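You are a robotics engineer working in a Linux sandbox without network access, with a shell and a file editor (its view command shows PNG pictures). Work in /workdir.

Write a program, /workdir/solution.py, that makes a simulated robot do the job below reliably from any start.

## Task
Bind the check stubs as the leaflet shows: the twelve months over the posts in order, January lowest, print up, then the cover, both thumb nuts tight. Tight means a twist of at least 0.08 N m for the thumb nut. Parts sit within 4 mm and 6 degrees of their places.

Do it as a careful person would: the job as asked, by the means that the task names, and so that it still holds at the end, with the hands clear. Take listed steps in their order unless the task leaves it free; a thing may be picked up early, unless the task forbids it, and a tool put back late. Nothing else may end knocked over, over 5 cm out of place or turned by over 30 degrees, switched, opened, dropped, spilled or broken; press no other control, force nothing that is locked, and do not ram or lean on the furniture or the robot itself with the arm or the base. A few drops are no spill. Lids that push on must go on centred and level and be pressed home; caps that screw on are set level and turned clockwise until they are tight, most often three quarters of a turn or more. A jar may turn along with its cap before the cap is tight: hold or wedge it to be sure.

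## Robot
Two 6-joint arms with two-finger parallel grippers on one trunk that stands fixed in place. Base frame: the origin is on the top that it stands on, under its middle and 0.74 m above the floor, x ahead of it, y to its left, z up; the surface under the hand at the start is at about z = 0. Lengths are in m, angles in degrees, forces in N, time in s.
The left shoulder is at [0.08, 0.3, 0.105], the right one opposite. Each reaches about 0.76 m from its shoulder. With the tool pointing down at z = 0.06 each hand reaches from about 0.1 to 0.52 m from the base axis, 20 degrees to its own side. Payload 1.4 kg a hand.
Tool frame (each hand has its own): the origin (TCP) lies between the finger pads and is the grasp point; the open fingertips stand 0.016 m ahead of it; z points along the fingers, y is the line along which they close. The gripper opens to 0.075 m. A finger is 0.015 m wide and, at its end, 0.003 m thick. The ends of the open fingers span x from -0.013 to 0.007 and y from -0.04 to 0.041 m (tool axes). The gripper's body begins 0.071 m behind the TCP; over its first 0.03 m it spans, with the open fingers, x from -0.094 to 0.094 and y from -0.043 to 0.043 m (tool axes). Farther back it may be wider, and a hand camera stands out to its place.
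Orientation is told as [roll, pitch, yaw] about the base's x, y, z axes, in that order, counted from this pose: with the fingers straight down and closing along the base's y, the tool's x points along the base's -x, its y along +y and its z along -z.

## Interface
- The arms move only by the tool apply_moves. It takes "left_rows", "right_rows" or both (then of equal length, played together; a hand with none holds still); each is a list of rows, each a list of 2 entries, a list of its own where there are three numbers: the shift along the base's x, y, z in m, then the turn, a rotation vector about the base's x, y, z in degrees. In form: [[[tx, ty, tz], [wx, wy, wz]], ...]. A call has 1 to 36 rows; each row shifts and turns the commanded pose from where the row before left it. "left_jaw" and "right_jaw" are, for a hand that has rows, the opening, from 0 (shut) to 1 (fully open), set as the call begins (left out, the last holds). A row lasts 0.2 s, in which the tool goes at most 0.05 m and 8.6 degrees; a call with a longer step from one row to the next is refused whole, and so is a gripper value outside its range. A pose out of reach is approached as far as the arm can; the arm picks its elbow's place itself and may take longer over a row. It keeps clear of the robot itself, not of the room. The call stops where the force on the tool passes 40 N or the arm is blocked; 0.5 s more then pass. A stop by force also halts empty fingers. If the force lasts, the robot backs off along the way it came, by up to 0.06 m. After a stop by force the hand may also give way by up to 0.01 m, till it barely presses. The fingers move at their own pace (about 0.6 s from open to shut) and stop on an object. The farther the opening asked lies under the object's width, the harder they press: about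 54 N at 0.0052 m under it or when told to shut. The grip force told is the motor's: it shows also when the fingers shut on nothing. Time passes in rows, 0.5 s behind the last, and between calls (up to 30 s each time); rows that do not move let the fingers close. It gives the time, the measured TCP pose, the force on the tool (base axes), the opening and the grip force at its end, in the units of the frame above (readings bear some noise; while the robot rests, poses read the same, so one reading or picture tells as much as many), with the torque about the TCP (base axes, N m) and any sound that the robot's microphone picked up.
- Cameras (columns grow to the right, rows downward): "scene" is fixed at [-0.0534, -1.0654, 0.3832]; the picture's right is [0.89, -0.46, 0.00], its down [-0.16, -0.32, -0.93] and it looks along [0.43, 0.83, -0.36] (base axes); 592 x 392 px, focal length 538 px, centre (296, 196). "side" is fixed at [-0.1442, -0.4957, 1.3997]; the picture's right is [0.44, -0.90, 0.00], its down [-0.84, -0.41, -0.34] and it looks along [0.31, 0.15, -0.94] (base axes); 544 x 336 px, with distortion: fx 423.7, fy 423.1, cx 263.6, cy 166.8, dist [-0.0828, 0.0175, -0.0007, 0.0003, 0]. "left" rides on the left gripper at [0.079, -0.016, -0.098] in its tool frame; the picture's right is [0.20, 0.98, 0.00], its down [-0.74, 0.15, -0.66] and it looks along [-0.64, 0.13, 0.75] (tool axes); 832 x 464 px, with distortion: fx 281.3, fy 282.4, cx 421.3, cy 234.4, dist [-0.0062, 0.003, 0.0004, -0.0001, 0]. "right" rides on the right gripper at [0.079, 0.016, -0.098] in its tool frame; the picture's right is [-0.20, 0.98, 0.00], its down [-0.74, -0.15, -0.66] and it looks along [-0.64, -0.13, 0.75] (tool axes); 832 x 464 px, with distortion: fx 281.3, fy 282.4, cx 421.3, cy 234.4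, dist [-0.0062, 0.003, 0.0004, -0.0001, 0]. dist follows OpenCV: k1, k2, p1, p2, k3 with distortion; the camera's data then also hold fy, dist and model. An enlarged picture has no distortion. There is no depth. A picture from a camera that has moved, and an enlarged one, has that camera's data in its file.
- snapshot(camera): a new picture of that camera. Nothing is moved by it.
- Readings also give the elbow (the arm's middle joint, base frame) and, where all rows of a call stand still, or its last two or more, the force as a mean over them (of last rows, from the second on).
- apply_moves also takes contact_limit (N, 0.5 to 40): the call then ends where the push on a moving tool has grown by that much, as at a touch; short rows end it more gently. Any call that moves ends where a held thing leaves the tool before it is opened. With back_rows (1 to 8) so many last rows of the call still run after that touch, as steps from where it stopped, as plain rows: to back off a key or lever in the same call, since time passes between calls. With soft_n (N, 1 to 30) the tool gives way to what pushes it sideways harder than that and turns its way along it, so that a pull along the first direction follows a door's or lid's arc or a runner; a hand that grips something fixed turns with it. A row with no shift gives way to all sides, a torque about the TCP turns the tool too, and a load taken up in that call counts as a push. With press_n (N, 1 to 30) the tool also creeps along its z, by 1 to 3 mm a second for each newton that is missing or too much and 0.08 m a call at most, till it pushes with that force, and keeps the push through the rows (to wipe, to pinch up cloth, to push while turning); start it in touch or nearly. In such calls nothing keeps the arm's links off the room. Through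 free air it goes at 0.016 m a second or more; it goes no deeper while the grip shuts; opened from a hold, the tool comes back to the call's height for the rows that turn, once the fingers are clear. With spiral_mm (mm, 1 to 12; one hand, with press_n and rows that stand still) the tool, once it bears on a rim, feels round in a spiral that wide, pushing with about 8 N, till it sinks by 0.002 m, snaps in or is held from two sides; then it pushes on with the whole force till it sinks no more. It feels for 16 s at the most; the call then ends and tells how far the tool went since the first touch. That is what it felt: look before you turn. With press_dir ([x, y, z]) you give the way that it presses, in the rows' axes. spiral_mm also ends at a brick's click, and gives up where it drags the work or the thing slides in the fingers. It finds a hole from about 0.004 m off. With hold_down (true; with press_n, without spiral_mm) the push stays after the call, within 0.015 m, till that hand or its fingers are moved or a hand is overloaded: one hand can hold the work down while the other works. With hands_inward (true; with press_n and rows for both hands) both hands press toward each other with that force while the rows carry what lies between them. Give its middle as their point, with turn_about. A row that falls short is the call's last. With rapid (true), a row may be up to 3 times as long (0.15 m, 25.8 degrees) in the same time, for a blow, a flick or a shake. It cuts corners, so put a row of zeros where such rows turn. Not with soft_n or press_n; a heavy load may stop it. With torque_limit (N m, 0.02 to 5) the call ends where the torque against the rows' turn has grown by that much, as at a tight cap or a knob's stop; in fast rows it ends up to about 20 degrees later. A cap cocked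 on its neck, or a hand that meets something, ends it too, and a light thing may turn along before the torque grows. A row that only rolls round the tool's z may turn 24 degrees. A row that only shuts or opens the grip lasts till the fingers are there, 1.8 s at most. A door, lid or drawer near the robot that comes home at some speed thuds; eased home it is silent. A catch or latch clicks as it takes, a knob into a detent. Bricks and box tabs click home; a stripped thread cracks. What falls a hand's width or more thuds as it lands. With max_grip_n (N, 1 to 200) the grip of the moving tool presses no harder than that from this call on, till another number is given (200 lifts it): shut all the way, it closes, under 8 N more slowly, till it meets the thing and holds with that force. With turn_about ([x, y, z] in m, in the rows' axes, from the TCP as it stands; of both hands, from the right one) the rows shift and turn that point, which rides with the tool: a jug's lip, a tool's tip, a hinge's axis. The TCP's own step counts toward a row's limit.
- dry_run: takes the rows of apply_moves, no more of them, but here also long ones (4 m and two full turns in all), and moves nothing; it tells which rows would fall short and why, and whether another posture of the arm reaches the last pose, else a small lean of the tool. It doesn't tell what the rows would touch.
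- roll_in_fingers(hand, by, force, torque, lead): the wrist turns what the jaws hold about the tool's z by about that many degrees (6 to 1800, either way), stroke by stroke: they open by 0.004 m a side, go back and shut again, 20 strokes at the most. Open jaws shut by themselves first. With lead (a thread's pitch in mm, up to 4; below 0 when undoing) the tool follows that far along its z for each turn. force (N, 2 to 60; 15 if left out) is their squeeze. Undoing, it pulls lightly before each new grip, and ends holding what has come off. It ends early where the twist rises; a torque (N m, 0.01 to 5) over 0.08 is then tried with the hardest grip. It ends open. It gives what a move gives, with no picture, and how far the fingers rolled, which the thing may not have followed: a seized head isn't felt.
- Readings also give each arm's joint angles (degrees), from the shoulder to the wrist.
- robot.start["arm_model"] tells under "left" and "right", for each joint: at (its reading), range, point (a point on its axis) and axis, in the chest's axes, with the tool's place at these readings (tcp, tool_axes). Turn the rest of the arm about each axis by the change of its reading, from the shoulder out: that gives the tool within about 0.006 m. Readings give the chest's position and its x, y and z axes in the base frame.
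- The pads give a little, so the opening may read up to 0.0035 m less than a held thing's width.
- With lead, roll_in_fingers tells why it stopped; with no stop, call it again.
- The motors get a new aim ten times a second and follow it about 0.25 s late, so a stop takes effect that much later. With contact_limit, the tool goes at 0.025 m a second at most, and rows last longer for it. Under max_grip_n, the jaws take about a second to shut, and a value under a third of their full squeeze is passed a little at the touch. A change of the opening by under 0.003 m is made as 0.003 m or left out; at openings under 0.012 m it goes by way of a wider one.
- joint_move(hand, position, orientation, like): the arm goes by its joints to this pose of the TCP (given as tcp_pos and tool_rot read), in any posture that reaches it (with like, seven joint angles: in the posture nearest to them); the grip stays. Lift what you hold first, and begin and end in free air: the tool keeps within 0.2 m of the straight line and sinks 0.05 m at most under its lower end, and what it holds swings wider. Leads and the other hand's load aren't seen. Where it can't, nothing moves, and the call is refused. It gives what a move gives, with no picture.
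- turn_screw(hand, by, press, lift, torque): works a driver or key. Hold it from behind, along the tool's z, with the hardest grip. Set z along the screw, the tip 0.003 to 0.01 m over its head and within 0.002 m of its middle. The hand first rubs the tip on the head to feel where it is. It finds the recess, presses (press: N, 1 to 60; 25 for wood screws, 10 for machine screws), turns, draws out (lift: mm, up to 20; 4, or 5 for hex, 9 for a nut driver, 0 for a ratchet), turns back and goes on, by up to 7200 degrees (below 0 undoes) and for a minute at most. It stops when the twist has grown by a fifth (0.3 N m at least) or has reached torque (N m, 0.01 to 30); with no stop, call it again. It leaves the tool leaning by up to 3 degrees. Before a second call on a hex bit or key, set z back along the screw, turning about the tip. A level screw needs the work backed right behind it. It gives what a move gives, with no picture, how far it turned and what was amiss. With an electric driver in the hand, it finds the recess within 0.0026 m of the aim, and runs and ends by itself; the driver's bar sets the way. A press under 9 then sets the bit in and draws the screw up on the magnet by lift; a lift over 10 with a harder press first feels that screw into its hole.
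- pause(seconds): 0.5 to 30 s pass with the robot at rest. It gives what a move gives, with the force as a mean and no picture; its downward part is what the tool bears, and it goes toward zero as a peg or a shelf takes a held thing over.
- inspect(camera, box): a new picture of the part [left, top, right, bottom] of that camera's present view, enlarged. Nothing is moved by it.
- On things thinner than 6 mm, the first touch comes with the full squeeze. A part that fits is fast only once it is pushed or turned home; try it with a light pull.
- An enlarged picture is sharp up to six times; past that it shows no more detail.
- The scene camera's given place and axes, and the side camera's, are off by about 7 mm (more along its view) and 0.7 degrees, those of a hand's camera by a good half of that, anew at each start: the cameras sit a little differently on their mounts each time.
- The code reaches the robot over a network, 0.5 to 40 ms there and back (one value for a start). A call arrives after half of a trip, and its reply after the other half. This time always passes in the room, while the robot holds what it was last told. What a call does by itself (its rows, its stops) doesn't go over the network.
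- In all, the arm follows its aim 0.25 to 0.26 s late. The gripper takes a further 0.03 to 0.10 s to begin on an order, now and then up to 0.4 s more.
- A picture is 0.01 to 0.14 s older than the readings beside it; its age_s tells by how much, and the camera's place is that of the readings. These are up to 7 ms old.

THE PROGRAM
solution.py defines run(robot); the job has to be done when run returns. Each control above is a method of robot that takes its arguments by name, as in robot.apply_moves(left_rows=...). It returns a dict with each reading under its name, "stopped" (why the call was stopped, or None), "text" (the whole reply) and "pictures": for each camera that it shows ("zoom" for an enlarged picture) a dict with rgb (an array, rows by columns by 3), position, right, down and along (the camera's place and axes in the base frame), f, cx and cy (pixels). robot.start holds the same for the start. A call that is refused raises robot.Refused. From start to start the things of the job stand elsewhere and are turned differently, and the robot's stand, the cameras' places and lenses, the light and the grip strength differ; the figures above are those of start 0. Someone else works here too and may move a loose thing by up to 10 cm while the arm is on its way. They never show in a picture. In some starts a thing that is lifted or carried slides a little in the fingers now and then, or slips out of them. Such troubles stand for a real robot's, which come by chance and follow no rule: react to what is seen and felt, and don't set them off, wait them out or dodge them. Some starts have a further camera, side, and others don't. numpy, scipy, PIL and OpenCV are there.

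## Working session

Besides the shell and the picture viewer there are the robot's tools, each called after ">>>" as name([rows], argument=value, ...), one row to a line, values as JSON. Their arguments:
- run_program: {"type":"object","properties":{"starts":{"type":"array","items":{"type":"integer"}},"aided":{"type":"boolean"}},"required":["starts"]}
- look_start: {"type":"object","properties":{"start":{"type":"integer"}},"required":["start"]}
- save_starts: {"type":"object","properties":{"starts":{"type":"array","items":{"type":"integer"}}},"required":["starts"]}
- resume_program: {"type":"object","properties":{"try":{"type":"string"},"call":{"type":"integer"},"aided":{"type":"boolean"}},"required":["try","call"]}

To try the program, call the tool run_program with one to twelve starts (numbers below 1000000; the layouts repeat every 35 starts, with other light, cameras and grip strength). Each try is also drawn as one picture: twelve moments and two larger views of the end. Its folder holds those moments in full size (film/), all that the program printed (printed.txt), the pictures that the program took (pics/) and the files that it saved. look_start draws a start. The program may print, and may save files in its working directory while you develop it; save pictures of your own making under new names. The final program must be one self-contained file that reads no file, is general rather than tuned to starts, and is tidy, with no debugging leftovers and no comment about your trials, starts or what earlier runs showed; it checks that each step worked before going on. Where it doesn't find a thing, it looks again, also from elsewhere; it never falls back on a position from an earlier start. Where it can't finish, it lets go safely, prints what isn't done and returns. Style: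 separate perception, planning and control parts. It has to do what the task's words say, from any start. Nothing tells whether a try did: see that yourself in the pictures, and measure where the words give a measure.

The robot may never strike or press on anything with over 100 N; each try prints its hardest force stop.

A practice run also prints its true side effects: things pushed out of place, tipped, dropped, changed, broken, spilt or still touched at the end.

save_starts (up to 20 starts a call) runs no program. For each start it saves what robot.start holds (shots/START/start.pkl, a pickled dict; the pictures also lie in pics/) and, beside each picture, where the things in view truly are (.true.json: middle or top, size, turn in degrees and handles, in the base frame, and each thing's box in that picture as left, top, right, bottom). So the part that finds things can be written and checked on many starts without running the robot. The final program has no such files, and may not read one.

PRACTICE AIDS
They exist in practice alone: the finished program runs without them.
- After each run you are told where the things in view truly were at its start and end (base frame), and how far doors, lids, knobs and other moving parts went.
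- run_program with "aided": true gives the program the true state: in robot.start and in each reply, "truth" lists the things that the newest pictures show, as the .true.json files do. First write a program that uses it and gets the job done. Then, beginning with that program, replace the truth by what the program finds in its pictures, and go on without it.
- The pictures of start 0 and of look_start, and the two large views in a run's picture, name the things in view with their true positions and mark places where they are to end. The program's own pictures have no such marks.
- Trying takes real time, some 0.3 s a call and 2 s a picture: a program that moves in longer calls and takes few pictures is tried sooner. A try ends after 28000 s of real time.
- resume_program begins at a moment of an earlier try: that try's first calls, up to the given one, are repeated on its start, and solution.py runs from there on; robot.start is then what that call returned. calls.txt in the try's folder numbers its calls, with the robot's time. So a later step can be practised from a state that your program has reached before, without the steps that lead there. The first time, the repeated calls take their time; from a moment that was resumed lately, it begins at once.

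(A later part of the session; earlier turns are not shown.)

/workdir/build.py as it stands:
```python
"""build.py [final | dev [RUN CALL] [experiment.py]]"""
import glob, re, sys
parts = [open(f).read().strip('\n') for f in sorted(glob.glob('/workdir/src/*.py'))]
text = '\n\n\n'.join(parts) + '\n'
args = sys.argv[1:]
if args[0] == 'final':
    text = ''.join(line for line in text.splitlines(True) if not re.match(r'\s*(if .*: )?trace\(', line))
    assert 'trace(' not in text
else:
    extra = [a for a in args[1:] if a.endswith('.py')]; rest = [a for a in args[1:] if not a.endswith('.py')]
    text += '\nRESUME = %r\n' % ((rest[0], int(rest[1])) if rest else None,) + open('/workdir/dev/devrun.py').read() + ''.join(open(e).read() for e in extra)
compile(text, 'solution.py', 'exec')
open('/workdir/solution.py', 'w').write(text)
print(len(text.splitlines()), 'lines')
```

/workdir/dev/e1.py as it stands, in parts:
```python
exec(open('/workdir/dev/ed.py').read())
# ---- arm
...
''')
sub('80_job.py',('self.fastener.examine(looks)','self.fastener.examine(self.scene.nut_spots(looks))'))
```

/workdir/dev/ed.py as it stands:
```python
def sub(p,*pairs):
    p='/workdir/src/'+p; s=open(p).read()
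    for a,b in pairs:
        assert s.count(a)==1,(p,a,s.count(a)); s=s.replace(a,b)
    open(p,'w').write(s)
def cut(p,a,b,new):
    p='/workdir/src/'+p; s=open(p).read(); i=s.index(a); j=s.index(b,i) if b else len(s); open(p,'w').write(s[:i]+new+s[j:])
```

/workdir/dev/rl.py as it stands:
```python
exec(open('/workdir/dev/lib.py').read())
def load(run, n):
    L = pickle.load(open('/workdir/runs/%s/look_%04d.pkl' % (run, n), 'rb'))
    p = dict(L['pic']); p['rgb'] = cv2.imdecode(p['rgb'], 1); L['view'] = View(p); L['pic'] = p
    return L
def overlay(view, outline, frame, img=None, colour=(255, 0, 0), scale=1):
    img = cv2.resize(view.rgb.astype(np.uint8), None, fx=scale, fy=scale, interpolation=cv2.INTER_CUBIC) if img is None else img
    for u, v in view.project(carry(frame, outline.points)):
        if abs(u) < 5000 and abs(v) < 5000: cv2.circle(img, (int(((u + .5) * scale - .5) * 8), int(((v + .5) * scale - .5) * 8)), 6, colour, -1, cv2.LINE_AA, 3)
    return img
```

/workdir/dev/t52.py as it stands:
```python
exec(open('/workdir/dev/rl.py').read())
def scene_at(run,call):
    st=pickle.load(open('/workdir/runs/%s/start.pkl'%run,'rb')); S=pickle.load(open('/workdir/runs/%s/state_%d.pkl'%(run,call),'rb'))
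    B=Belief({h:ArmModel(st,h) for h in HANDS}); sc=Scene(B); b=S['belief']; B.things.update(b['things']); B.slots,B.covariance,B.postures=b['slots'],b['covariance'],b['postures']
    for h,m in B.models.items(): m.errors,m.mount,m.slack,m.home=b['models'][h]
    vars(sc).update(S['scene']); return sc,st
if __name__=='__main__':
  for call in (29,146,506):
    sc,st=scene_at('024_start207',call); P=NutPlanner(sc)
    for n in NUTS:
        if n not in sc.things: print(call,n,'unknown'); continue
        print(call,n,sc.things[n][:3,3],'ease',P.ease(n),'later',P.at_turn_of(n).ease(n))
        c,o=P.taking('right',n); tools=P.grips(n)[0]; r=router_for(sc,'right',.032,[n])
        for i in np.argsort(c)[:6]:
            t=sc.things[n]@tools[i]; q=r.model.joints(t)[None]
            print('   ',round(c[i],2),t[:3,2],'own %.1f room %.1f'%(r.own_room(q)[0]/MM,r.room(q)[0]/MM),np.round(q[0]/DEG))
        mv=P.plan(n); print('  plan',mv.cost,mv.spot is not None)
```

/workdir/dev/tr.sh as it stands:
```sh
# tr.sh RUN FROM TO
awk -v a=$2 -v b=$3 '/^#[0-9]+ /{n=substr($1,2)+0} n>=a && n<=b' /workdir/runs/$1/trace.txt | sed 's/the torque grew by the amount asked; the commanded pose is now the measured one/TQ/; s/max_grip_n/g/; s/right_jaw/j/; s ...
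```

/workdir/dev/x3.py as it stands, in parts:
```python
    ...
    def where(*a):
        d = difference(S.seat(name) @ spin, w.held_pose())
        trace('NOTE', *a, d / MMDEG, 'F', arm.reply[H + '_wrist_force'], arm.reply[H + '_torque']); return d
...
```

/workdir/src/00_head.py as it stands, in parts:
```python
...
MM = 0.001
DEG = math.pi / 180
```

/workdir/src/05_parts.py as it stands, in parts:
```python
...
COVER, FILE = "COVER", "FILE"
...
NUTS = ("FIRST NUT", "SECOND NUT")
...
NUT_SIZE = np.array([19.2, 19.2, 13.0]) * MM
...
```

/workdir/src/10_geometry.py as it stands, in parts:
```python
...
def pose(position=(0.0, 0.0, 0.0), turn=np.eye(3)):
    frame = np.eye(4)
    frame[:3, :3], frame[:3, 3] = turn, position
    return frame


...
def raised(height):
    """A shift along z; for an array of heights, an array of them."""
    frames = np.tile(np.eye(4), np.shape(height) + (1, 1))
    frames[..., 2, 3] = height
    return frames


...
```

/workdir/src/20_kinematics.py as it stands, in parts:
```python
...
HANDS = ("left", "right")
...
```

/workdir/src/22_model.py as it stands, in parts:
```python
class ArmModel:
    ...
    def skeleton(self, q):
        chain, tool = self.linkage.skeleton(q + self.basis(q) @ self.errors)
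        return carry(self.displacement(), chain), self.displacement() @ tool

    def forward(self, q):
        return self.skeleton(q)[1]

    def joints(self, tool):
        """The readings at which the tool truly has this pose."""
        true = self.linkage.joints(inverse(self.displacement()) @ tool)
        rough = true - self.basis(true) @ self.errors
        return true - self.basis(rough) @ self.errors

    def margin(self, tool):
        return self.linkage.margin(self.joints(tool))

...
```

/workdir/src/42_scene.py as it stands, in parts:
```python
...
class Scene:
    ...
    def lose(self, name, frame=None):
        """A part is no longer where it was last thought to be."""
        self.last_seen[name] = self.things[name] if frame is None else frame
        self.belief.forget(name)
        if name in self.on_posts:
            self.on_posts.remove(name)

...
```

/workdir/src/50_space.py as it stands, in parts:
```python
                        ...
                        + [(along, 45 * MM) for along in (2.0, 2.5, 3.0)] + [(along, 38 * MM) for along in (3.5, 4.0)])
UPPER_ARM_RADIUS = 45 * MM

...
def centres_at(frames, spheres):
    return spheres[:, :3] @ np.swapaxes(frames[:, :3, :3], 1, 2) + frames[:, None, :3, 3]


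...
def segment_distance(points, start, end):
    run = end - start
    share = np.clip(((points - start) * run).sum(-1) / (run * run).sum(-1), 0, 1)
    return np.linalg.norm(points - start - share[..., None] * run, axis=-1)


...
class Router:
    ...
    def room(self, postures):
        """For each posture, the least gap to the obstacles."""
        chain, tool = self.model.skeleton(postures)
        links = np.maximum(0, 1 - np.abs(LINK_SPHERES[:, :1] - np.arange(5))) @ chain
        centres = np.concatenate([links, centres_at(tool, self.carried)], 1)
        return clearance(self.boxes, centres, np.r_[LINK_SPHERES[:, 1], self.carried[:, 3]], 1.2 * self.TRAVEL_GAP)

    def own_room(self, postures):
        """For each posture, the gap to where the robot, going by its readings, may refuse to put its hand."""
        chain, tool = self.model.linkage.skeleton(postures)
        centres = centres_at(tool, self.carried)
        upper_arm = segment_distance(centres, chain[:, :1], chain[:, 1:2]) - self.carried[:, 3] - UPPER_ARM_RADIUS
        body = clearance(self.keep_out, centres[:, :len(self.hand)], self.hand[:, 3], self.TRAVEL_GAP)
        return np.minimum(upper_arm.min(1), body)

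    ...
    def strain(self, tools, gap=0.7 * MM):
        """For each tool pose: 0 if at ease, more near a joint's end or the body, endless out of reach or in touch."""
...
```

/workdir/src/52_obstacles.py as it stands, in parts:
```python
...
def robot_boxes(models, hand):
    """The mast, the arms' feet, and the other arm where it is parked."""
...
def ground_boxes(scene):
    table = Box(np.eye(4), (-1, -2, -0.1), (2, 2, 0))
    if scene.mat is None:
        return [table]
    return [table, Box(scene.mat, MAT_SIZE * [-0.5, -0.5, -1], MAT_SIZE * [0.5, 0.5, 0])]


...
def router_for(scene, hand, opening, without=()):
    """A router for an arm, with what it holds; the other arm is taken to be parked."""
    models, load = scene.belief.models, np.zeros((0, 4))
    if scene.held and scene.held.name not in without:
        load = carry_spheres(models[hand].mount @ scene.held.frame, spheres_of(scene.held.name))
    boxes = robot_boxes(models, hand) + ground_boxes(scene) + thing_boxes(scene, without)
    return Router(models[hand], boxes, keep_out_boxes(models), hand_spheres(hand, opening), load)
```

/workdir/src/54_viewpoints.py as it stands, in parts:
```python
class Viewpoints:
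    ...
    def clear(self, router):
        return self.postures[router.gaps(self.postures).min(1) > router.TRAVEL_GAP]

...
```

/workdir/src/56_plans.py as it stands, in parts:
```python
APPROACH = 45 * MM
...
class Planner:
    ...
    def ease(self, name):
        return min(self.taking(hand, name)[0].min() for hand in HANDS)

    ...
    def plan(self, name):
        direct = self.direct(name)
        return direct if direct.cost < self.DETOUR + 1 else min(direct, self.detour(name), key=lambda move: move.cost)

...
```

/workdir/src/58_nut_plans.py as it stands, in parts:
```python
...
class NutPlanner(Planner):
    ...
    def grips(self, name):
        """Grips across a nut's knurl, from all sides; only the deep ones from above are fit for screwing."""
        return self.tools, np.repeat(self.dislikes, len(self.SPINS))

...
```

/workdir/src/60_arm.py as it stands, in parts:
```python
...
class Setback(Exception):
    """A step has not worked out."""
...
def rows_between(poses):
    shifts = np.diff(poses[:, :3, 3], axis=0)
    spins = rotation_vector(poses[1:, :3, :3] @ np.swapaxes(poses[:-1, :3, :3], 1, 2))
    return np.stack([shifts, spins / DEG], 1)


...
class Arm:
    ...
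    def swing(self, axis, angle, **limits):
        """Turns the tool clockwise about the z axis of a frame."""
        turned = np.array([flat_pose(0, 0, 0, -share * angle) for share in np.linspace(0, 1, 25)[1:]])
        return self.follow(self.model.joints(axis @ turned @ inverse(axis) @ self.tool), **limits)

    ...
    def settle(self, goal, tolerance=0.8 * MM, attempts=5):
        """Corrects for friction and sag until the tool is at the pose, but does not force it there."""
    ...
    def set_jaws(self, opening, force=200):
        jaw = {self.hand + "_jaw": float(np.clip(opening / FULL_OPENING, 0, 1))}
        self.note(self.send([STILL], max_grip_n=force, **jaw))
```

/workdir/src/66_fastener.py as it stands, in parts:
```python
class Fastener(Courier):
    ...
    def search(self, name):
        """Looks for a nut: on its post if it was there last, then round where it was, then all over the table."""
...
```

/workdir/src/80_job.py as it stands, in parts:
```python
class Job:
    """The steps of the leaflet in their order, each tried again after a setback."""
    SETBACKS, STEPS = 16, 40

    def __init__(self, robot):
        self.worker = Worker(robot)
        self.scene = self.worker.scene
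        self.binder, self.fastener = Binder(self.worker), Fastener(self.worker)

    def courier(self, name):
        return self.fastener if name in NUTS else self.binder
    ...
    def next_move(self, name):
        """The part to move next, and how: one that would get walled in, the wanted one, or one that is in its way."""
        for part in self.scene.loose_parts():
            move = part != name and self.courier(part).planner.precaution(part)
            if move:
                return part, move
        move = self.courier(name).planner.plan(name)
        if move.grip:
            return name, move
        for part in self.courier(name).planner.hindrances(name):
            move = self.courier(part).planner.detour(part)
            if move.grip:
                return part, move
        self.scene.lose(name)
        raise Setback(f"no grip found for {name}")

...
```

>>> resume_program(try="039_start437", call=1, aided=true)

```text
start 437: the program crashed; ended at 3 s after 0 calls; force stops 0; side effects: none; picture: runs/040_start437/film.png
truly, at the start (base frame, m): stub file middle [0.277, 0.205, 0.081], turned -96.0 degrees; january stub pad middle [0.3, -0.078, 0.011], turned -88.0 degrees; february stub pad middle [0.027, 0.128, 0.005], turned -19.0 degrees; march stub pad middle [0.395, 0.058, 0.011], turned -90.0 degrees; april stub pad middle [0.3, 0.352, 0.011], turned -86.0 degrees; may stub pad middle [0.192, 0.519, 0.011], turned -40.0 degrees; june stub pad middle [0.453, 0.356, 0.01], turned -26.0 degrees; july stub pad middle [0.124, -0.076, 0.009], turned -23.0 degrees; august stub pad middle [0.395, -0.078, 0.011], turned -90.0 degrees; september stub pad middle [0.3, 0.058, 0.011], turned -86.0 degrees; october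 stub pad middle [0.193, 0.327, 0.011], turned -13.0 degrees; november stub pad middle [0.395, 0.488, 0.011], turned -88.0 degrees; december stub pad middle [0.3, 0.488, 0.011], turned -93.0 degrees; stub file cover middle [0.395, 0.205, 0.01], turned -92.0 degrees; thumb nut middle [0.144, 0.262, 0.007], turned -39.0 degrees; thumb nut middle [0.186, 0.207, 0.013], turned 155.0 degrees
truly, at the end (base frame, m): stub file middle [0.277, 0.205, 0.081], turned -96.0 degrees; january stub pad middle [0.3, -0.078, 0.011], turned -88.0 degrees; february stub pad middle [0.027, 0.128, 0.005], turned -19.0 degrees; march stub pad middle [0.395, 0.058, 0.011], turned -90.0 degrees; april stub pad middle [0.3, 0.352, 0.011], turned -86.0 degrees; may stub pad middle [0.192, 0.519, 0.011], turned -40.0 degrees; june stub pad middle [0.453, 0.356, 0.01], turned -26.0 degrees; july stub pad middle [0.124, -0.076, 0.009], turned -23.0 degrees; august stub pad middle [0.395, -0.078, 0.011], turned -90.0 degrees; september stub pad middle [0.3, 0.058, 0.011], turned -86.0 degrees; october stub pad middle [0.193, 0.327, 0.011], turned -13.0 degrees; november stub pad middle [0.395, 0.488, 0.011], turned -88.0 degrees; december stub pad middle [0.3, 0.488, 0.011], turned -93.0 degrees; stub file cover middle [0.395, 0.205, 0.01], turned -92.0 degrees; thumb nut middle [0.144, 0.262, 0.007], turned -39.0 degrees; thumb nut middle [0.186, 0.207, 0.013], turned 155.0 degrees
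Traceback (most recent call last):
  File "solution.py", line 2974, in run
    job = dev_job(robot)
  File "solution.py", line 2970, in dev_job
    else: first = robot.start; job = _D['job'] = Job(spy)
                                                 ~~~^^^^^
  File "solution.py", line 2839, in __init__
    self.worker = Worker(robot)
                  ~~~~~~^^^^^^^
  File "solution.py", line 2259, in __init__
    self.viewpoints = {hand: Viewpoints(self.arms[hand].model, robot.start["pictures"][hand]) for hand in HANDS}
                                                               ~~~~~~~~~~~~~~~~~~~~~~~^^^^^^
KeyError: 'left'
```

```bash
cd /workdir && sed -n '/    def approach(/,$p' src/62_worker.py | head -150
```

```text
    def approach(self, name, grip):
        self.use(grip.hand).set_jaws(grip.opening)
        self.travel(self.arm.model.joints(self.tool_over(name, grip, APPROACH)))

    def pick(self, name, grip, confirm):
        """Takes up a part that has been approached. `confirm` looks at it and raises a setback if it has moved."""
        arm, above = self.arm, functools.partial(self.tool_over, name, grip)
        start = arm.tool
        try:
            self.lower_to(above(size_of(name)[2] + 4 * MM))
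            confirm(name)
            arm.settle(above(size_of(name)[2] + 3 * MM), 1.2 * MM, 2)
            self.lower_to(above(0))
            if not arm.settle(above(0), 1.0 * MM, 4) and not arm.settle(above(0), 3 * MM, 2):
                raise Setback(f"the fingers did not get down beside {name}")
            self.close_on(name)
        finally:
            arm.rise(start[2, 3], 8 * MM)
        self.check_hold()

    def slide(self, name, grip, spot):
        """Bears on a leaf that has been approached with the fingertips, and slides it to a spot."""
        arm, shift = self.arm, pose(spot[:3, 3] - self.scene.things[name][:3, 3])
        start = arm.tool
        try:
            self.lower_to(self.tool_over(name, grip, 4 * MM))
            arm.press(self.SLIDING_PRESS)
            touch = arm.tool
            arm.line(shift @ touch, 0.2, **pressing(self.SLIDING_PRESS))
            self.belief.place(name, arm.tool @ inverse(touch) @ self.scene.things[name], Scene.SET_DOWN)
        finally:
            arm.rise(start[2, 3])
        self.look(discover=True)

    def close_on(self, name):
        opening = self.arm.opening
        self.arm.set_jaws(0, self.NUT_SQUEEZE if name in NUTS else self.LEAF_SQUEEZE)
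        self.scene.held = Held(name, inverse(self.arm.camera) @ self.scene.things[name])
        try:
            self.check_hold()
        except Setback:
            self.arm.set_jaws(opening)
            raise
        self.belief.forget(name)

    def let_go(self, room):
        """Opens the fingers by that much on either side; gives the part's name and where it was let go."""
        name, frame = self.scene.held.name, self.held_pose()
        self.scene.held = None
        self.arm.set_jaws(size_of(name)[1] + 2 * room)
        return name, frame

    def lay_down(self):
        """Lowers the held part straight down until it meets something, and lets it go there."""
        start = self.arm.tool
        self.ease_to(raised(-lowest_of(self.scene.held.name, self.held_pose())) @ start)
        self.let_go(4 * MM)
        self.arm.rise(start[2, 3])

    def set_down(self, tool, rest):
        """Lets the held part go with the tool at a pose, or higher if the part has slid; it is to lie at `rest`."""
        self.travel(self.arm.model.joints(raised(APPROACH) @ tool))
        self.look(strict=False)
        name, frame = self.scene.held.name, tool @ self.arm.model.mount @ self.scene.held.frame
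        self.ease_to(raised(max(lowest_of(name, rest) - lowest_of(name, frame), 0) + 0.5 * MM) @ tool)
        frame = self.let_go(4 * MM)[1]
        shift = (frame - rest) @ np.r_[0, 0, -size_of(name)[2] / 2, 1]
        self.belief.place(name, pose(shift[:3] * [1, 1, 0]) @ rest, Scene.SET_DOWN)
        self.arm.line(raised(APPROACH) @ self.arm.tool)
```

>>> run_program(starts=[437], aided=true)

```text
start 437: the program ran to its end; ended at 822 s after 575 calls; force stops 0; side effects: none; picture: runs/041_start437/film.png
truly, at the start (base frame, m): stub file middle [0.277, 0.205, 0.081], turned -96.0 degrees; january stub pad middle [0.3, -0.078, 0.011], turned -88.0 degrees; february stub pad middle [0.027, 0.128, 0.005], turned -19.0 degrees; march stub pad middle [0.395, 0.058, 0.011], turned -90.0 degrees; april stub pad middle [0.3, 0.352, 0.011], turned -86.0 degrees; may stub pad middle [0.192, 0.519, 0.011], turned -40.0 degrees; june stub pad middle [0.453, 0.356, 0.01], turned -26.0 degrees; july stub pad middle [0.124, -0.076, 0.009], turned -23.0 degrees; august stub pad middle [0.395, -0.078, 0.011], turned -90.0 degrees; september stub pad middle [0.3, 0.058, 0.011], turned -86.0 degrees; october stub pad middle [0.193, 0.327, 0.011], turned -13.0 degrees; november stub pad middle [0.395, 0.488, 0.011], turned -88.0 degrees; december stub pad middle [0.3, 0.488, 0.011], turned -93.0 degrees; stub file cover middle [0.395, 0.205, 0.01], turned -92.0 degrees; thumb nut middle [0.144, 0.262, 0.007], turned -39.0 degrees; thumb nut middle [0.186, 0.207, 0.013], turned 155.0 degrees
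truly, at the end (base frame, m): stub file middle [0.277, 0.205, 0.081], turned -96.0 degrees; january stub pad middle [0.277, 0.206, 0.023], turned -96.0 degrees; february stub pad middle [0.277, 0.204, 0.033], turned -96.0 degrees; march stub pad middle [0.278, 0.205, 0.043], turned -96.0 degrees; april stub pad middle [0.277, 0.206, 0.053], turned -96.0 degrees; may stub pad middle [0.277, 0.206, 0.063], turned -95.0 degrees; june stub pad middle [0.277, 0.206, 0.072], turned -96.0 degrees; july stub pad middle [0.276, 0.205, 0.082], turned -96.0 degrees; august stub pad middle [0.277, 0.205, 0.092], turned -96.0 degrees; september stub pad middle [0.276, 0.204, 0.102], turned -96.0 degrees; october stub pad middle [0.277, 0.206, 0.112], turned -96.0 degrees; november stub pad middle [0.278, 0.205, 0.122], turned -96.0 degrees; december stub pad middle [0.277, 0.205, 0.132], turned -97.0 degrees; stub file cover middle [0.277, 0.205, 0.141], turned -96.0 degrees; thumb nut middle [0.249, 0.291, 0.013], turned -115.0 degrees; thumb nut middle [0.186, 0.207, 0.013], turned 154.0 degrees
call 378 SETBACK DECEMBER is not in the fingers 
call 436 SETBACK the hand was stopped on its way down 
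call 441 SETBACK the hand was stopped on its way down 
call 441 SETBACK no grip found for FIRST NUT 
call 451 SETBACK no grip found for FIRST NUT 
call 460 SETBACK no grip found for FIRST NUT 
call 469 SETBACK no grip found for FIRST NUT 
call 478 SETBACK no grip found for FIRST NUT 
call 487 SETBACK no grip found for FIRST NUT 
call 496 SETBACK no grip found for FIRST NUT 
call 505 SETBACK no grip found for FIRST NUT 
call 529 SETBACK FIRST NUT is not in the fingers 
call 538 SETBACK no grip found for FIRST NUT 
call 547 SETBACK no grip found for FIRST NUT 
call 556 SETBACK no grip found for FIRST NUT 
call 565 SETBACK no grip found for FIRST NUT 
call 574 SETBACK no grip found for FIRST NUT 
GAVE UP no grip found for FIRST NUT ['FIRST NUT', 'SECOND NUT']
calls 575 real 1102 s stack 13
```

```bash
cd /workdir && grep -n "MOVE FIRST\|MOVE SECOND\|SETBACK\|CHECKPOINT call 4[34]" runs/041_start437/trace.txt | cut -c1-170 | head -24; bash dev/tr.sh 041_start437 429 441 200 | grep "^#"; echo; bash dev/tr.sh 041_start437 514 538 190 | grep -v "^saw" | cut -c1-190; ls runs/041_start437/state_* | sed 's/.*_//' | sort -n | tr '\n' ' '
```

```text
675:SETBACK DECEMBER is not in the fingers 
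783:CHECKPOINT call 431 stack 13 real 762 s
784:MOVE FIRST NUT 6.34 left [-0.18 -0.18 -0.97] [ 0.73  0.73 10.8 ] 0.0322 [0.37 0.18 0.02] 
794:SETBACK the hand was stopped on its way down 
795:CHECKPOINT call 436 stack 13 real 772 s
796:MOVE FIRST NUT 9.71 left [-0.    0.34 -0.94] [ 0.   -1.37 10.81] 0.0322 [0.38 0.2  0.02] 
806:SETBACK the hand was stopped on its way down 
807:CHECKPOINT call 441 stack 13 real 782 s
808:SETBACK no grip found for FIRST NUT 
809:CHECKPOINT call 441 stack 13 real 783 s
834:SETBACK no grip found for FIRST NUT 
859:SETBACK no grip found for FIRST NUT 
884:SETBACK no grip found for FIRST NUT 
909:SETBACK no grip found for FIRST NUT 
934:SETBACK no grip found for FIRST NUT 
959:SETBACK no grip found for FIRST NUT 
984:SETBACK no grip found for FIRST NUT 
1009:MOVE FIRST NUT 6.86 left [-0.35 -0.35 -0.87] [ 1.41  1.41 10.46] 0.0322 [0.37 0.18 0.02] 
1034:SETBACK FIRST NUT is not in the fingers 
1059:SETBACK no grip found for FIRST NUT 
1084:SETBACK no grip found for FIRST NUT 
1109:SETBACK no grip found for FIRST NUT 
1134:SETBACK no grip found for FIRST NUT 
1159:SETBACK no grip found for FIRST NUT 
#429 l apply 2 d [0.3 0.6 7.1] t 557 [277.5 196.6 162.5] F [-1.5, 0.7, -1.3] T [0.02, 0.02, 0.02] w 67.0 0 
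#430 snapshot left
#431 l apply 3 d [-0.1 1.1 17.1] t 558 [276.8 198.3 180. ] F [-1.8, 0.6, -0.6] T [-0.04, -0.01, 0.02] w 67.0 0.1 
#432 l apply 1 {'g': 200, 'j': 0.42933333333333334} d [0. 0. 0.] t 560 [276.5 198.4 180.1] F [-0.1, -0.9, -0.5] T [-0.03, -0.04, -0.02] w 32.2 0 
#433 l apply 24 d [-133.6 66.8 -113.6] t 566 [145.2 265.6 68.6] F [-0.5, 1.2, -0.8] T [-0.06, -0.03, -0.01] w 32.2 0.1 
#434 snapshot left
#435 inspect left [354, 137, 493, 215]
#436 l apply 4 {'contact_limit': 14.0} d [ -2.4 -0.3 -30.3] t 567 [145.3 265.6 61.4] F [0.7, 1.0, 0.4] T [0.0, 0.01, -0.03] w 32.2 0 ["left hand out of reach, approached as far as the arm can: row 2 (
#437 l apply 1 {'g': 200, 'j': 0.42933333333333334} d [0. 0. 0.] t 569 [144.5 265.1 61. ] F [0.6, -0.7, -0.4] T [-0.02, 0.02, 0.03] w 32.2 0 
#438 l apply 32 d [ 1.7 -2.7 8.7] t 576 [145.3 259.6 70.6] F [1.4, -2.1, 1.2] T [-0.01, 0.05, -0.02] w 32.2 0 
#439 snapshot left
#440 inspect left [355, 142, 494, 219]
#441 l apply 4 {'contact_limit': 14.0} d [ 0.7 2.1 -28.5] t 577 [145.4 259.3 70.1] F [0.9, 0.0, 0.9] T [0.03, 0.06, 0.01] w 32.2 0 ["left hand out of reach, approached as far as the arm can: row 1 (ro

#514 inspect right [660, 31, 819, 120]
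find nut 0.972 138 0.811 False
CHECKPOINT call 514 stack 13 real 966 s
MOVE FIRST NUT 6.86 left [-0.35 -0.35 -0.87] [ 1.41 1.41 10.46] 0.0322 [0.37 0.18 0.02] 
#515 r apply 20 d [ 221.4 -506.2 193.3] t 720 [ 306.8 -414. 299.5] F [1.0, -0.4, 2.2] T [0.03, 0.02, -0.06] w 65.0 0.1 
#516 l apply 1 {'g': 200, 'j': 0.42933333333333334} d [0. 0. 0.] t 721 [306.2 414.4 302.3] F [0.6, -0.3, -0.1] T [-0.01, 0.04, 0.03] w 32.2 0 
#517 l apply 11 d [-162.2 -149.6 -235.2] t 723 [144.9 266.8 68.2] F [-1.9, 0.6, 1.2] T [0.05, 0.04, -0.06] w 32.2 0 
#518 snapshot left
follow FILE True 0.815 66 [ 0.23 1.39 -0.03 0.64 -0.07 0.14] 1.49
follow COVER False 0 0 [0. 0. 0. 0. 0. 0.] inf
#519 inspect left [346, 160, 485, 237]
follow FIRST NUT True 1 96 [-1.52 0.31 -1. 1.34 0.15 0. ] 1.95
#520 l apply 4 {'contact_limit': 14.0} d [ -2. -1.8 -29.7] t 726 [142.7 265.3 38.8] F [-0.7, 1.3, 1.8] T [0.02, 0.03, -0.04] w 32.2 0.1 
#521 inspect left [342, 161, 502, 251]
follow FIRST NUT True 1 96 [-0.26 -0.19 0.12 0.85 -0.05 -0. ] 0.392
#522 l apply 1 d [-0.2 -0.4 -1.1] t 726 [142.6 264.8 36.9] F [0.3, -0.9, 0.2] T [0.03, 0.02, -0.05] w 32.2 0.1 
#523 l apply 3 {'contact_limit': 14.0} d [ -0.2 0.3 -15.2] t 728 [142.2 264.2 22.4] F [0.3, 1.0, 1.1] T [0.0, 0.02, 0.02] w 32.2 0 
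#524 l apply 1 d [ 0.1 0.9 -0.7] t 728 [141.9 265. 21.7] F [1.9, -0.5, -0.5] T [-0.05, -0.01, 0.02] w 32.2 0.1 
#525 l apply 1 {'g': 45.0, 'j': 0.0} d [0. 0. 0.] t 730 [141.6 264.5 21.4] F [-1.2, -0.3, -0.8] T [0.0, -0.03, 0.01] w 17.7 40.8 
#526 l apply 5 d [ 0.4 -0.1 46.8] t 731 [142.6 264.5 66.1] F [1.1, 0.2, -2.6] T [0.01, -0.05, -0.02] w 17.7 40.4 
#527 snapshot left
#528 inspect left [336, 161, 516, 261]
held 1 55 [ 0.37 0.5 0.15 0.47 -0.96 -0. ]
follow FILE True 0.82 73 [ 0.17 0.71 -0.48 0.49 -0. 0.1 ] 0.416
follow COVER False 0 0 [0. 0. 0. 0. 0. 0.] inf
#529 l apply 28 d [227.2 -88. 3.2] t 735 [312.7 307.6 117. ] F [-2.0, -0.6, -1.2] T [0.04, 0.0, -0.01] w 0.0 36.2 STOP stopped in row 12 (left hand): the held thing left the tool; the comman
SETBACK FIRST NUT is not in the fingers 
CHECKPOINT call 529 stack 13 real 993 s
#530 l apply 10 d [ 34.2 -40.4 95.6] t 738 [346.4 267.4 210.1] F [0.6, 0.5, -1.7] T [-0.03, 0.01, 0.0] w 0.0 36.4 
#531 snapshot left
follow COVER True 0.938 106 [-1.76 -1.03 -0.02 -0.05 0.01 0.02] 6.41
follow FILE True 0.966 56 [ 1.02 -1.14 0.14 -0.29 -0.64 0.25] 25.4
#532 l apply 14 d [118.8 159.7 -94.4] t 743 [465.5 426.9 118.9] F [0.1, -0.8, 1.8] T [-0.02, 0.04, 0.01] w 0.0 36.6 
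#533 snapshot left
follow FILE True 0.702 106 [ 1.08 2.79 -0.96 -0.14 0.01 0.13] 17.8
follow COVER False 0 0 [0. 0. 0. 0. 0. 0.] inf
#534 l apply 8 d [-125. 13.8 76.3] t 746 [341.5 440.5 194.7] F [0.4, 1.3, 0.3] T [0.05, -0.01, 0.0] w 0.0 36.1 
#535 snapshot left
follow FILE True 1 76 [ 0.64 -1.67 1.12 -0.22 -0.49 0.11] 6.86
follow COVER False 0 0 [0. 0. 0. 0. 0. 0.] inf
#536 l apply 8 d [ -94.1 -85.5 -145.7] t 750 [247.6 356.8 50.3] F [0.6, 1.0, 0.1] T [0.03, -0.01, 0.01] w 0.0 35.7 
#537 snapshot left
follow FILE True 0.974 38 [ 0.58 -0.07 0.68 0.01 0.01 0.11] 1.21
follow COVER False 0 0 [0. 0. 0. 0. 0. 0.] inf
#538 inspect left [427, 48, 605, 147]
find nut 0.929 131 0.956 True
CHECKPOINT call 538 stack 13 real 1012 s
SETBACK no grip found for FIRST NUT 
CHECKPOINT call 538 stack 13 real 1012 s
29.pkl 45.pkl 77.pkl 109.pkl 136.pkl 163.pkl 192.pkl 218.pkl 250.pkl 283.pkl 312.pkl 340.pkl 369.pkl 378.pkl 380.pkl 404.pkl 431.pkl 436.pkl 441.pkl 451.pkl 460.pkl 469.pkl 478.pkl 487.pkl 496.pkl 505.pkl 514.pkl 529.pkl 538.pkl 547.pkl 556.pkl 565.pkl 574.pkl 
```

```bash
cd /workdir && cat > dev/t70.py <<'E'
exec(open('/workdir/dev/t52.py').read().split("if __name__")[0])
def table(sc,n,top=5):
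    P=NutPlanner(sc); fr=sc.things[n]; tools=P.grips(n)[0]
    print(n,fr[:3,3].round(4),'up',fr[:3,2].round(2),'file',sc.things[FILE][:3,3].round(3),'stack',len(sc.stack),'ease %.1f'%P.ease(n),'refused',[len(m.refused) for m in sc.belief.models.values()])
    for h in HANDS:
        r=router_for(sc,h,.0262,[n]); t=fr@tools; q=r.model.joints(t); ok=r.model.linkage.margin(q)>2*DEG
        idx=np.flatnonzero(ok); own=r.own_room(q[ok]); room=r.room(q[ok]); good=room>0.7*MM
        up=r.strain(raised(APPROACH)@t[ok],3*MM)
        print(' ',h,'reach',ok.sum(),'room',good.sum(),'approachable',(good&np.isfinite(up)).sum())
        for k in np.argsort(-np.where(good,own,-1))[:top]:
            if good[k]: print('     lean#%d'%(idx[k]//24),t[idx[k]][:3,2].round(2),'own %.1f room %.1f up %.1f'%(own[k]/MM,room[k]/MM,up[k]))
if __name__=='__main__':
    for call in (29,431,538):
        sc,st=scene_at('041_start437',call); print('call',call); table(sc,NUTS[0],4)
        if call==538: print(NutPlanner(sc).plan(NUTS[0]).cost)
E
python3 dev/t70.py; grep "^#436\|^#441" runs/041_start437/trace.txt | cut -c170-420
```

```text
call 29
FIRST NUT [0.1424 0.263  0.0132] up [0. 0. 1.] file [0.276 0.206 0.018] stack 0 ease 1.8 refused [0, 0]
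  left reach 515 room 51 approachable 45
     lean#22 [-0.32 -0.12 -0.94] own 7.2 room 3.5 up 0.4
     lean#21 [-0.24 -0.09 -0.97] own 6.8 room 3.7 up 0.2
     lean#23 [-0.4  -0.15 -0.91] own 6.2 room 3.0 up 0.5
     lean#21 [-0.21 -0.15 -0.97] own 5.8 room 1.4 up 0.7
  right reach 60 room 0 approachable 0
call 431
FIRST NUT [0.1423 0.2632 0.0131] up [0. 0. 1.] file [0.276 0.206 0.018] stack 13 ease 2.6 refused [0, 0]
  left reach 515 room 41 approachable 39
     lean#21 [-0.21 -0.15 -0.97] own 5.7 room 1.4 up 0.7
     lean#22 [-0.28 -0.2  -0.94] own 5.7 room 1.9 up 0.6
     lean#23 [-0.35 -0.25 -0.91] own 4.9 room 2.5 up 0.8
     lean#24 [-0.41 -0.29 -0.86] own 4.3 room 2.4 up 0.9
  right reach 60 room 0 approachable 0
call 538
hed as far as the arm can: row 2 (row 2: the arm would meet the robot's body; short by 0.008 m and 0.0 degrees)"]
hed as far as the arm can: row 1 (row 1: the arm would meet the robot's body; short by 0.004 m and 0.0 degrees)"]Traceback (most recent call last):
  File "/workdir/dev/t70.py", line 14, in <module>
    sc,st=scene_at('041_start437',call); print('call',call); table(sc,NUTS[0],4)
                                                             ~~~~~^^^^^^^^^^^^^^
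  File "/workdir/dev/t70.py", line 3, in table
    P=NutPlanner(sc); fr=sc.things[n]; tools=P.grips(n)[0]
                         ~~~~~~~~~^^^
KeyError: 'FIRST NUT'
```

```bash
cd /workdir && grep -l dry_run dev/*.py | head; f=$(grep -l dry_run dev/*.py | grep -v devrun | tail -1); grep -n -B8 -A8 dry_run $f | cut -c1-220 | head -50; grep -n "find nut" src/*.py | cut -c1-200; cat > dev/t71.py <<'E'
exec(open('/workdir/dev/t70.py').read().rsplit("if __name__",1)[0])
sc,st=scene_at('041_start437',538); fr=sc.last_seen[NUTS[0]]; sc.belief.things[NUTS[0]]=fr
table(sc,NUTS[0],3); print(NutPlanner(sc).plan(NUTS[0]).cost)
E
python3 dev/t71.py
```

```text
dev/devrun.py
dev/x7.py
dev/x8.py
16-        if L.margin(q) > 2 * DEG and -0.04 < router.own_gaps(q[None])[0] < 0.02: goals.append(q)
17-    K = {}
18-    for opening in (0.026, 0.065):
19-        arm.set_jaws(opening); K[opening] = []
20-        for q in goals:
21-            up = L.joints(raised(0.07) @ L.forward(q))
22-            if not L.margin(up) > 0: up = arm.q + 0.7 * (q - arm.q)
23-            path = np.vstack([np.linspace(arm.q, up, 9)[:-1], np.linspace(up, q, 25)])
24:            try: r = R.dry_run(**{hand + '_rows': rows_between(L.forward(path)).tolist()})
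25-            except R.Refused as e: continue
26-            out.append((path, r['text'], opening)); m = re.search(r'\(row (\d+)', r['text']); K[opening].append(int(m[1]) if m else 0)
27-    pickle.dump(dict(hand=hand, out=out), open('probe.pkl', 'wb'))
28-    for k, v in K.items(): print(k, v[:40])
src/35_nuts.py:94:    trace("find nut", fit.support, fit.count, eye[2] / norm(eye), shows_bore(view, fit.frame))
FIRST NUT [0.248  0.2927 0.0058] up [ 0.    0.01 -1.  ] file [0.276 0.206 0.018] stack 13 ease inf refused [0, 0]
  left reach 73 room 0 approachable 0
  right reach 12 room 0 approachable 0
inf
```

```bash
cd /workdir && cat > dev/exp_dry.py <<'E'

def EXPERIMENT(job):
    import re
    w, sc, P = job.worker, job.scene, job.fastener.planner
    arm = w.arm = w.arms['left']; L = arm.model.linkage; n = NUTS[0]
    arm.set_jaws(0.0322)
    tools = sc.things[n] @ P.grips(n)[0]
    r = router_for(sc, 'left', 0.0262, [n]); r.boxes = robot_boxes(sc.belief.models, 'left') + ground_boxes(sc)
    q = r.model.joints(tools); ok = np.flatnonzero(L.margin(q) > 2 * DEG)
    ok = ok[(r.own_room(q[ok]) > -10 * MM) & (r.room(q[ok]) > 0)]
    out = []
    for i in ok:
        down = r.model.joints(np.array([raised(h) @ tools[i] for h in np.linspace(APPROACH, 0, 10)]))
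        via = r.model.joints(pose((0.06, -0.025, APPROACH + 0.02)) @ tools[i])
        if np.isnan(down).any() or np.isnan(via).any(): continue
        path = np.vstack([np.linspace(arm.q, via, 13)[:-1], np.linspace(via, down[0], 9)[:-1], down])
        try: t = arm.robot.dry_run(left_rows=rows_between(L.forward(path)).tolist())['text']
        except arm.robot.Refused as e: continue
        out.append((i, path, t))
    pickle.dump(out, open('dry.pkl', 'wb'))
    print(len(ok), len(out), sum('would meet' in t for _, _, t in out))
    print([t for _, _, t in out if 'would meet' in t][0][:400])
E
python3 build.py dev 041_start437 431 dev/exp_dry.py
```

```text
3003 lines
```

>>> resume_program(try="041_start437", call=431)

```text
start 437: the program ran to its end; ended at 561 s after 38 calls; force stops 0; side effects: none; picture: runs/042_start437/film.png
truly, at the start (base frame, m): stub file middle [0.277, 0.205, 0.081], turned -96.0 degrees; january stub pad middle [0.3, -0.078, 0.011], turned -88.0 degrees; february stub pad middle [0.027, 0.128, 0.005], turned -19.0 degrees; march stub pad middle [0.395, 0.058, 0.011], turned -90.0 degrees; april stub pad middle [0.3, 0.352, 0.011], turned -86.0 degrees; may stub pad middle [0.192, 0.519, 0.011], turned -40.0 degrees; june stub pad middle [0.453, 0.356, 0.01], turned -26.0 degrees; july stub pad middle [0.124, -0.076, 0.009], turned -23.0 degrees; august stub pad middle [0.395, -0.078, 0.011], turned -90.0 degrees; september stub pad middle [0.3, 0.058, 0.011], turned -86.0 degrees; october stub pad middle [0.193, 0.327, 0.011], turned -13.0 degrees; november stub pad middle [0.395, 0.488, 0.011], turned -88.0 degrees; december stub pad middle [0.3, 0.488, 0.011], turned -93.0 degrees; stub file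 cover middle [0.395, 0.205, 0.01], turned -92.0 degrees; thumb nut middle [0.144, 0.262, 0.007], turned -39.0 degrees; thumb nut middle [0.186, 0.207, 0.013], turned 155.0 degrees
truly, at the end (base frame, m): stub file middle [0.277, 0.205, 0.081], turned -96.0 degrees; january stub pad middle [0.277, 0.206, 0.023], turned -96.0 degrees; february stub pad middle [0.277, 0.204, 0.033], turned -96.0 degrees; march stub pad middle [0.278, 0.205, 0.043], turned -96.0 degrees; april stub pad middle [0.277, 0.206, 0.053], turned -96.0 degrees; may stub pad middle [0.277, 0.206, 0.063], turned -95.0 degrees; june stub pad middle [0.277, 0.206, 0.072], turned -96.0 degrees; july stub pad middle [0.276, 0.205, 0.082], turned -96.0 degrees; august stub pad middle [0.277, 0.205, 0.092], turned -96.0 degrees; september stub pad middle [0.276, 0.204, 0.102], turned -96.0 degrees; october stub pad middle [0.277, 0.206, 0.112], turned -96.0 degrees; november stub pad middle [0.278, 0.205, 0.122], turned -96.0 degrees; december stub pad middle [0.277, 0.205, 0.132], turned -97.0 degrees; stub file cover middle [0.277, 0.205, 0.141], turned -96.0 degrees; thumb nut middle [0.144, 0.262, 0.007], turned -39.0 degrees; thumb nut middle [0.186, 0.207, 0.013], turned 155.0 degrees
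37 37 22
left hand would fall short: row 20, 21, 22, 23, 24, 25, 26, 27, 28, 29 (row 20: the arm would meet the robot's body; short by 0.006 m and 0.0 degrees; no clear posture reaches the last pose from here; it does with the tool turned by [-14.0, 6.0, -1.0] degrees about the base axes)
calls 469 real 584 s stack 13
```

```bash
cd /workdir && cat > dev/t72.py <<'E'
exec(open('/workdir/dev/t52.py').read().split("if __name__")[0])
import re
sc,st=scene_at('041_start437',431); out=pickle.load(open('/workdir/runs/042_start437/dry.pkl','rb'))
r=router_for(sc,'left',.0322,[NUTS[0]]); L=r.model.linkage
rows=[]
for i,path,t in out:
    m=re.search(r'fall short: row ([\d, ]+)',t); short=[int(x) for x in m[1].split(',')] if m else []
    d=path[20:]; own=r.own_room(d)
    chain,tool=L.skeleton(d); c=centres_at(tool,r.carried)
    ua=(segment_distance(c,chain[:,:1],chain[:,1:2])-r.carried[:,3]-UPPER_ARM_RADIUS).min(1)
    by=re.search(r'short by ([\d.]+)',t)
    rows.append((own.min(),'#%2d/%2d z%s x%s own %s ua %.0f | %s %s'%(i//24,i%24,tool[-1,:3,2].round(2),tool[-1,:2,0].round(1),(own[::3]/MM).round(0),ua.min()/MM,''.join('X' if k in short else '.' for k in range(20,30)),by[1] if by else '')))
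for _,l in sorted(rows,reverse=True): print(l)
E
python3 dev/t72.py
```

```text
#21/22 z[-0.26 -0.06 -0.96] x[-0.9 -0.4] own [7. 7. 6. 6.] ua 10 | .......... 
#22/22 z[-0.34 -0.09 -0.94] x[-0.9 -0.4] own [6. 5. 5. 5.] ua 10 | .......... 
#23/22 z[-0.42 -0.12 -0.9 ] x[-0.8 -0.3] own [5. 5. 4. 4.] ua 10 | .......... 
#20/22 z[-0.18 -0.03 -0.98] x[-0.9 -0.4] own [8. 8. 8. 4.] ua 9 | .......... 
#21/21 z[-0.23 -0.12 -0.97] x[-0.8 -0.6] own [3. 4. 4. 4.] ua 3 | .XXXXXXXXX 0.003
#24/22 z[-0.49 -0.14 -0.86] x[-0.8 -0.3] own [4. 4. 4. 3.] ua 10 | .......... 
#22/21 z[-0.3  -0.17 -0.94] x[-0.7 -0.6] own [4. 3. 3. 3.] ua 6 | .......... 
#23/21 z[-0.37 -0.21 -0.9 ] x[-0.7 -0.5] own [3. 3. 3. 2.] ua 9 | .......... 
# 9/22 z[-0.18 -0.03 -0.98] x[-0.9 -0.4] own [9. 9. 9. 2.] ua 10 | .......... 
#24/21 z[-0.44 -0.26 -0.86] x[-0.7 -0.5] own [2. 2. 2. 2.] ua 11 | .......... 
#19/22 z[-0.09 -0.   -1.  ] x[-0.9 -0.4] own [6. 7. 6. 1.] ua 6 | .......... 
#20/21 z[-0.16 -0.07 -0.98] x[-0.8 -0.6] own [1. 2. 1. 1.] ua 1 | XXXXXXXXXX 0.003
#24/20 z[-0.35 -0.36 -0.86] x[-0.5 -0.7] own [1. 1. 1. 1.] ua 2 | .XXXXXXXXX 0.005
# 8/22 z[-0.09 -0.   -1.  ] x[-0.9 -0.4] own [ 6.  7.  6. -0.] ua 6 | .......... 
#18/22 z[-0.01  0.03 -1.  ] x[-0.9 -0.4] own [ 3.  3.  0. -0.] ua -0 | .XXXXXXXXX 0.006
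#23/20 z[-0.3  -0.3  -0.91] x[-0.6 -0.7] own [-0. -1. -1. -1.] ua -0 | .XXXXXXXXX 0.006
#24/23 z[-0.51 -0.01 -0.86] x[-0.9 -0.1] own [ 3.  1. -0. -1.] ua -1 | .......... 
# 7/22 z[-0.01  0.03 -1.  ] x[-0.9 -0.4] own [ 3.  2. -0. -1.] ua -0 | XXXXXXXXXX 0.003
#22/20 z[-0.25 -0.23 -0.94] x[-0.6 -0.7] own [-2. -2. -3. -3.] ua -2 | XXXXXXXXXX 0.004
#23/23 z[-0.44 -0.01 -0.9 ] x[-0.9 -0.1] own [ 2. -0. -2. -3.] ua -3 | .......... 
#19/21 z[-0.09 -0.02 -1.  ] x[-0.8 -0.6] own [-2. -2. -3. -3.] ua -4 | XXXXXXXXXX 0.006
#21/ 6 z[ 0.05  0.26 -0.96] x[0.1 1. ] own [-2. -3. -4. -4.] ua -3 | .XXXXXXXXX 0.004
#21/20 z[-0.19 -0.17 -0.97] x[-0.6 -0.8] own [-4. -4. -4. -5.] ua -5 | XXXXXXXXXX 0.006
#22/ 6 z[ 0.07  0.34 -0.94] x[0.1 0.9] own [-0. -1. -1. -5.] ua 0 | .XXXXXXXXX 0.004
#22/23 z[-0.36 -0.   -0.93] x[-0.9 -0.1] own [ 2. -1. -3. -5.] ua -5 | .......... 
#23/ 6 z[ 0.08  0.42 -0.9 ] x[0.1 0.9] own [ 2.  1. -1. -6.] ua -3 | ....XXXXXX 0.005
#17/22 z[ 0.07  0.06 -1.  ] x[-0.9 -0.4] own [-0. -2. -5. -6.] ua -6 | XXXXXXXXXX 0.005
#21/23 z[-0.27  0.01 -0.96] x[-1.  -0.1] own [ 1. -2. -5. -7.] ua -7 | .......... 
#24/ 6 z[ 0.1   0.5  -0.86] x[0.1 0.9] own [ 0. -3. -5. -7.] ua -7 | .........X 0.005
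# 6/22 z[ 0.07  0.06 -1.  ] x[-0.9 -0.4] own [-1. -3. -7. -7.] ua -7 | XXXXXXXXXX 0.006
#20/ 6 z[ 0.04  0.18 -0.98] x[0.1 1. ] own [-4. -6. -7. -8.] ua -8 | XXXXXXXXXX 0.004
#20/20 z[-0.13 -0.1  -0.99] x[-0.6 -0.8] own [-6. -7. -8. -8.] ua -9 | XXXXXXXXXX 0.008
#18/21 z[-0.01  0.03 -1.  ] x[-0.8 -0.6] own [-4. -6. -8. -8.] ua -9 | XXXXXXXXXX 0.008
#18/ 5 z[ 0.    0.02 -1.  ] x[-0.1  1. ] own [-3. -5. -8. -9.] ua -8 | X.XXXXXXXX 0.009
#24/19 z[-0.25 -0.43 -0.87] x[-0.3 -0.8] own [-9. -9. -9. -9.] ua -8 | XXXXXXXXXX 0.007
#20/ 5 z[-0.01  0.19 -0.98] x[-0.1  1. ] own [  2.  -2.  -5. -10.] ua -7 | .XXXXXXXXX 0.004
#23/19 z[-0.21 -0.36 -0.91] x[-0.4 -0.8] own [ -9. -10. -10. -11.] ua -10 | XXXXXXXXXX 0.007
```

```bash
cd /workdir && python3 - <<'E'
exec(open('/workdir/dev/ed.py').read())
sub('50_space.py',("UPPER_ARM_RADIUS = 45 * MM","UPPER_ARM_RADIUS = 49 * MM"))
sub('80_job.py',("""        self.scene.lose(name)
        raise Setback(f"no grip found for {name}")""","""        for model in self.scene.belief.models.values():
            model.refused.clear()
        self.scene.lose(name)
        raise Setback(f"no grip found for {name}")"""),
("SETBACKS, STEPS = 16, 40","SETBACKS, STEPS = 24, 50"))
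E
cat > dev/exp_twist.py <<'E'

def EXPERIMENT(job):
    w, f = job.worker, job.fastener
    arm = w.arm = w.arms['left']
    name = NUTS[1]
    def nut():
        t = arm.reply.get('truth') or []
        return int([x['yaw'] for x in t if x['name'] == 'thumb nut'][-1] - [x['yaw'] for x in t if x['name'] == 'stub file'][0] - 45)
    arm.robot.snapshot(camera='left')
    wide = NUT_SIZE[0] + 12 * MM
    arm.set_jaws(wide); home = arm.tool
    axis = f.axis(job.scene.things[name])
    arm.set_jaws(0, 45); arm.swing(axis, 50 * DEG); arm.set_jaws(wide); arm.swing(axis, -50 * DEG)
    rnd = np.random.default_rng(0)
    for k in range(12):
        off = pose((2.5 * MM * math.cos(k * math.pi / 6), 2.5 * MM * math.sin(k * math.pi / 6), 0)); last = rnd.uniform(20, 35) * DEG
        line = []
        for soft in (0, 8):
            arm.settle(off @ home, 0.8 * MM, 3)
            arm.set_jaws(0, 45); a = nut()
            arm.swing(off @ axis, last, pace=0.3); b = nut(); c = b; total = last
            if soft:
                arm.swing(off @ axis, 12 * DEG, pace=0.3, max_grip_n=soft, left_jaw=0.0); c = nut(); total += 12 * DEG; g = arm.reply['left_grasp_force']
            arm.set_jaws(wide); d = nut()
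            arm.swing(off @ axis, -total); line.append((a, b, c, d, nut()))
        print(k, *line, g)
E
python3 build.py dev 032_start262 654 dev/exp_twist.py
```

```text
3009 lines
```

>>> resume_program(try="032_start262", call=762, aided=true)

```text
start 262: the program ran to its end; ended at 1362 s after 151 calls; force stops 0; side effects: none; picture: runs/043_start262/film.png
truly, at the start (base frame, m): stub file middle [0.276, 0.202, 0.081], turned -95.0 degrees; january stub pad middle [0.3, -0.078, 0.011], turned -88.0 degrees; february stub pad middle [0.027, 0.128, 0.005], turned -19.0 degrees; march stub pad middle [0.395, 0.058, 0.011], turned -90.0 degrees; april stub pad middle [0.3, 0.352, 0.011], turned -86.0 degrees; may stub pad middle [0.192, 0.519, 0.011], turned -40.0 degrees; june stub pad middle [0.453, 0.356, 0.01], turned -26.0 degrees; july stub pad middle [0.124, -0.076, 0.009], turned -23.0 degrees; august stub pad middle [0.395, -0.078, 0.011], turned -90.0 degrees; september stub pad middle [0.3, 0.058, 0.011], turned -86.0 degrees; october stub pad middle [0.193, 0.327, 0.011], turned -13.0 degrees; november stub pad middle [0.395, 0.488, 0.011], turned -88.0 degrees; december stub pad middle [0.3, 0.488, 0.011], turned -93.0 degrees; stub file cover middle [0.395, 0.205, 0.01], turned -92.0 degrees; thumb nut middle [0.144, 0.262, 0.007], turned -39.0 degrees; thumb nut middle [0.186, 0.207, 0.013], turned 155.0 degrees
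truly, at the end (base frame, m): stub file middle [0.276, 0.201, 0.081], turned -96.0 degrees; january stub pad middle [0.277, 0.202, 0.023], turned -97.0 degrees; february stub pad middle [0.275, 0.201, 0.033], turned -96.0 degrees; march stub pad middle [0.276, 0.201, 0.043], turned -96.0 degrees; april stub pad middle [0.276, 0.202, 0.053], turned -96.0 degrees; may stub pad middle [0.276, 0.202, 0.063], turned -96.0 degrees; june stub pad middle [0.275, 0.201, 0.072], turned -96.0 degrees; july stub pad middle [0.276, 0.201, 0.082], turned -96.0 degrees; august stub pad middle [0.275, 0.201, 0.092], turned -97.0 degrees; september stub pad middle [0.275, 0.201, 0.102], turned -96.0 degrees; october stub pad middle [0.275, 0.201, 0.112], turned -96.0 degrees; november stub pad middle [0.275, 0.201, 0.122], turned -96.0 degrees; december stub pad middle [0.276, 0.201, 0.132], turned -97.0 degrees; stub file cover middle [0.276, 0.201, 0.141], turned -96.0 degrees; thumb nut middle [0.294, 0.235, 0.154], turned 145.0 degrees; thumb nut middle [0.286, 0.165, 0.154], turned -52.0 degrees
0 (0, -1, -1, 0, 0) (0, -1, -1, -1, -1) 9.6
1 (0, -1, -1, -1, -1) (-1, -1, -1, -1, -1) 10.2
2 (-1, -1, -1, -1, -1) (-1, -1, -1, -1, -1) 10.8
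3 (-1, -1, -1, -1, -1) (-1, -1, -1, -1, -1) 11.3
4 (-1, -1, -1, -1, -1) (-1, -1, -1, -1, -1) 10.1
5 (-1, -1, -1, -1, -1) (-1, 0, 0, 0, 0) 9.0
6 (0, 0, 0, 0, 0) (0, 0, 0, 0, 0) 10.4
7 (0, 0, 0, 0, 0) (0, 0, 0, 0, 0) 9.6
8 (0, 0, 0, 0, 0) (0, 0, 0, 0, 0) 11.0
9 (0, 0, 0, 0, 0) (0, 0, 0, 0, 0) 9.6
10 (0, 0, 0, 0, 0) (0, -1, -1, 0, 0) 9.5
11 (0, -1, -1, 0, 0) (0, -1, -1, -1, -1) 10.2
calls 805 real 1052 s stack 13
```

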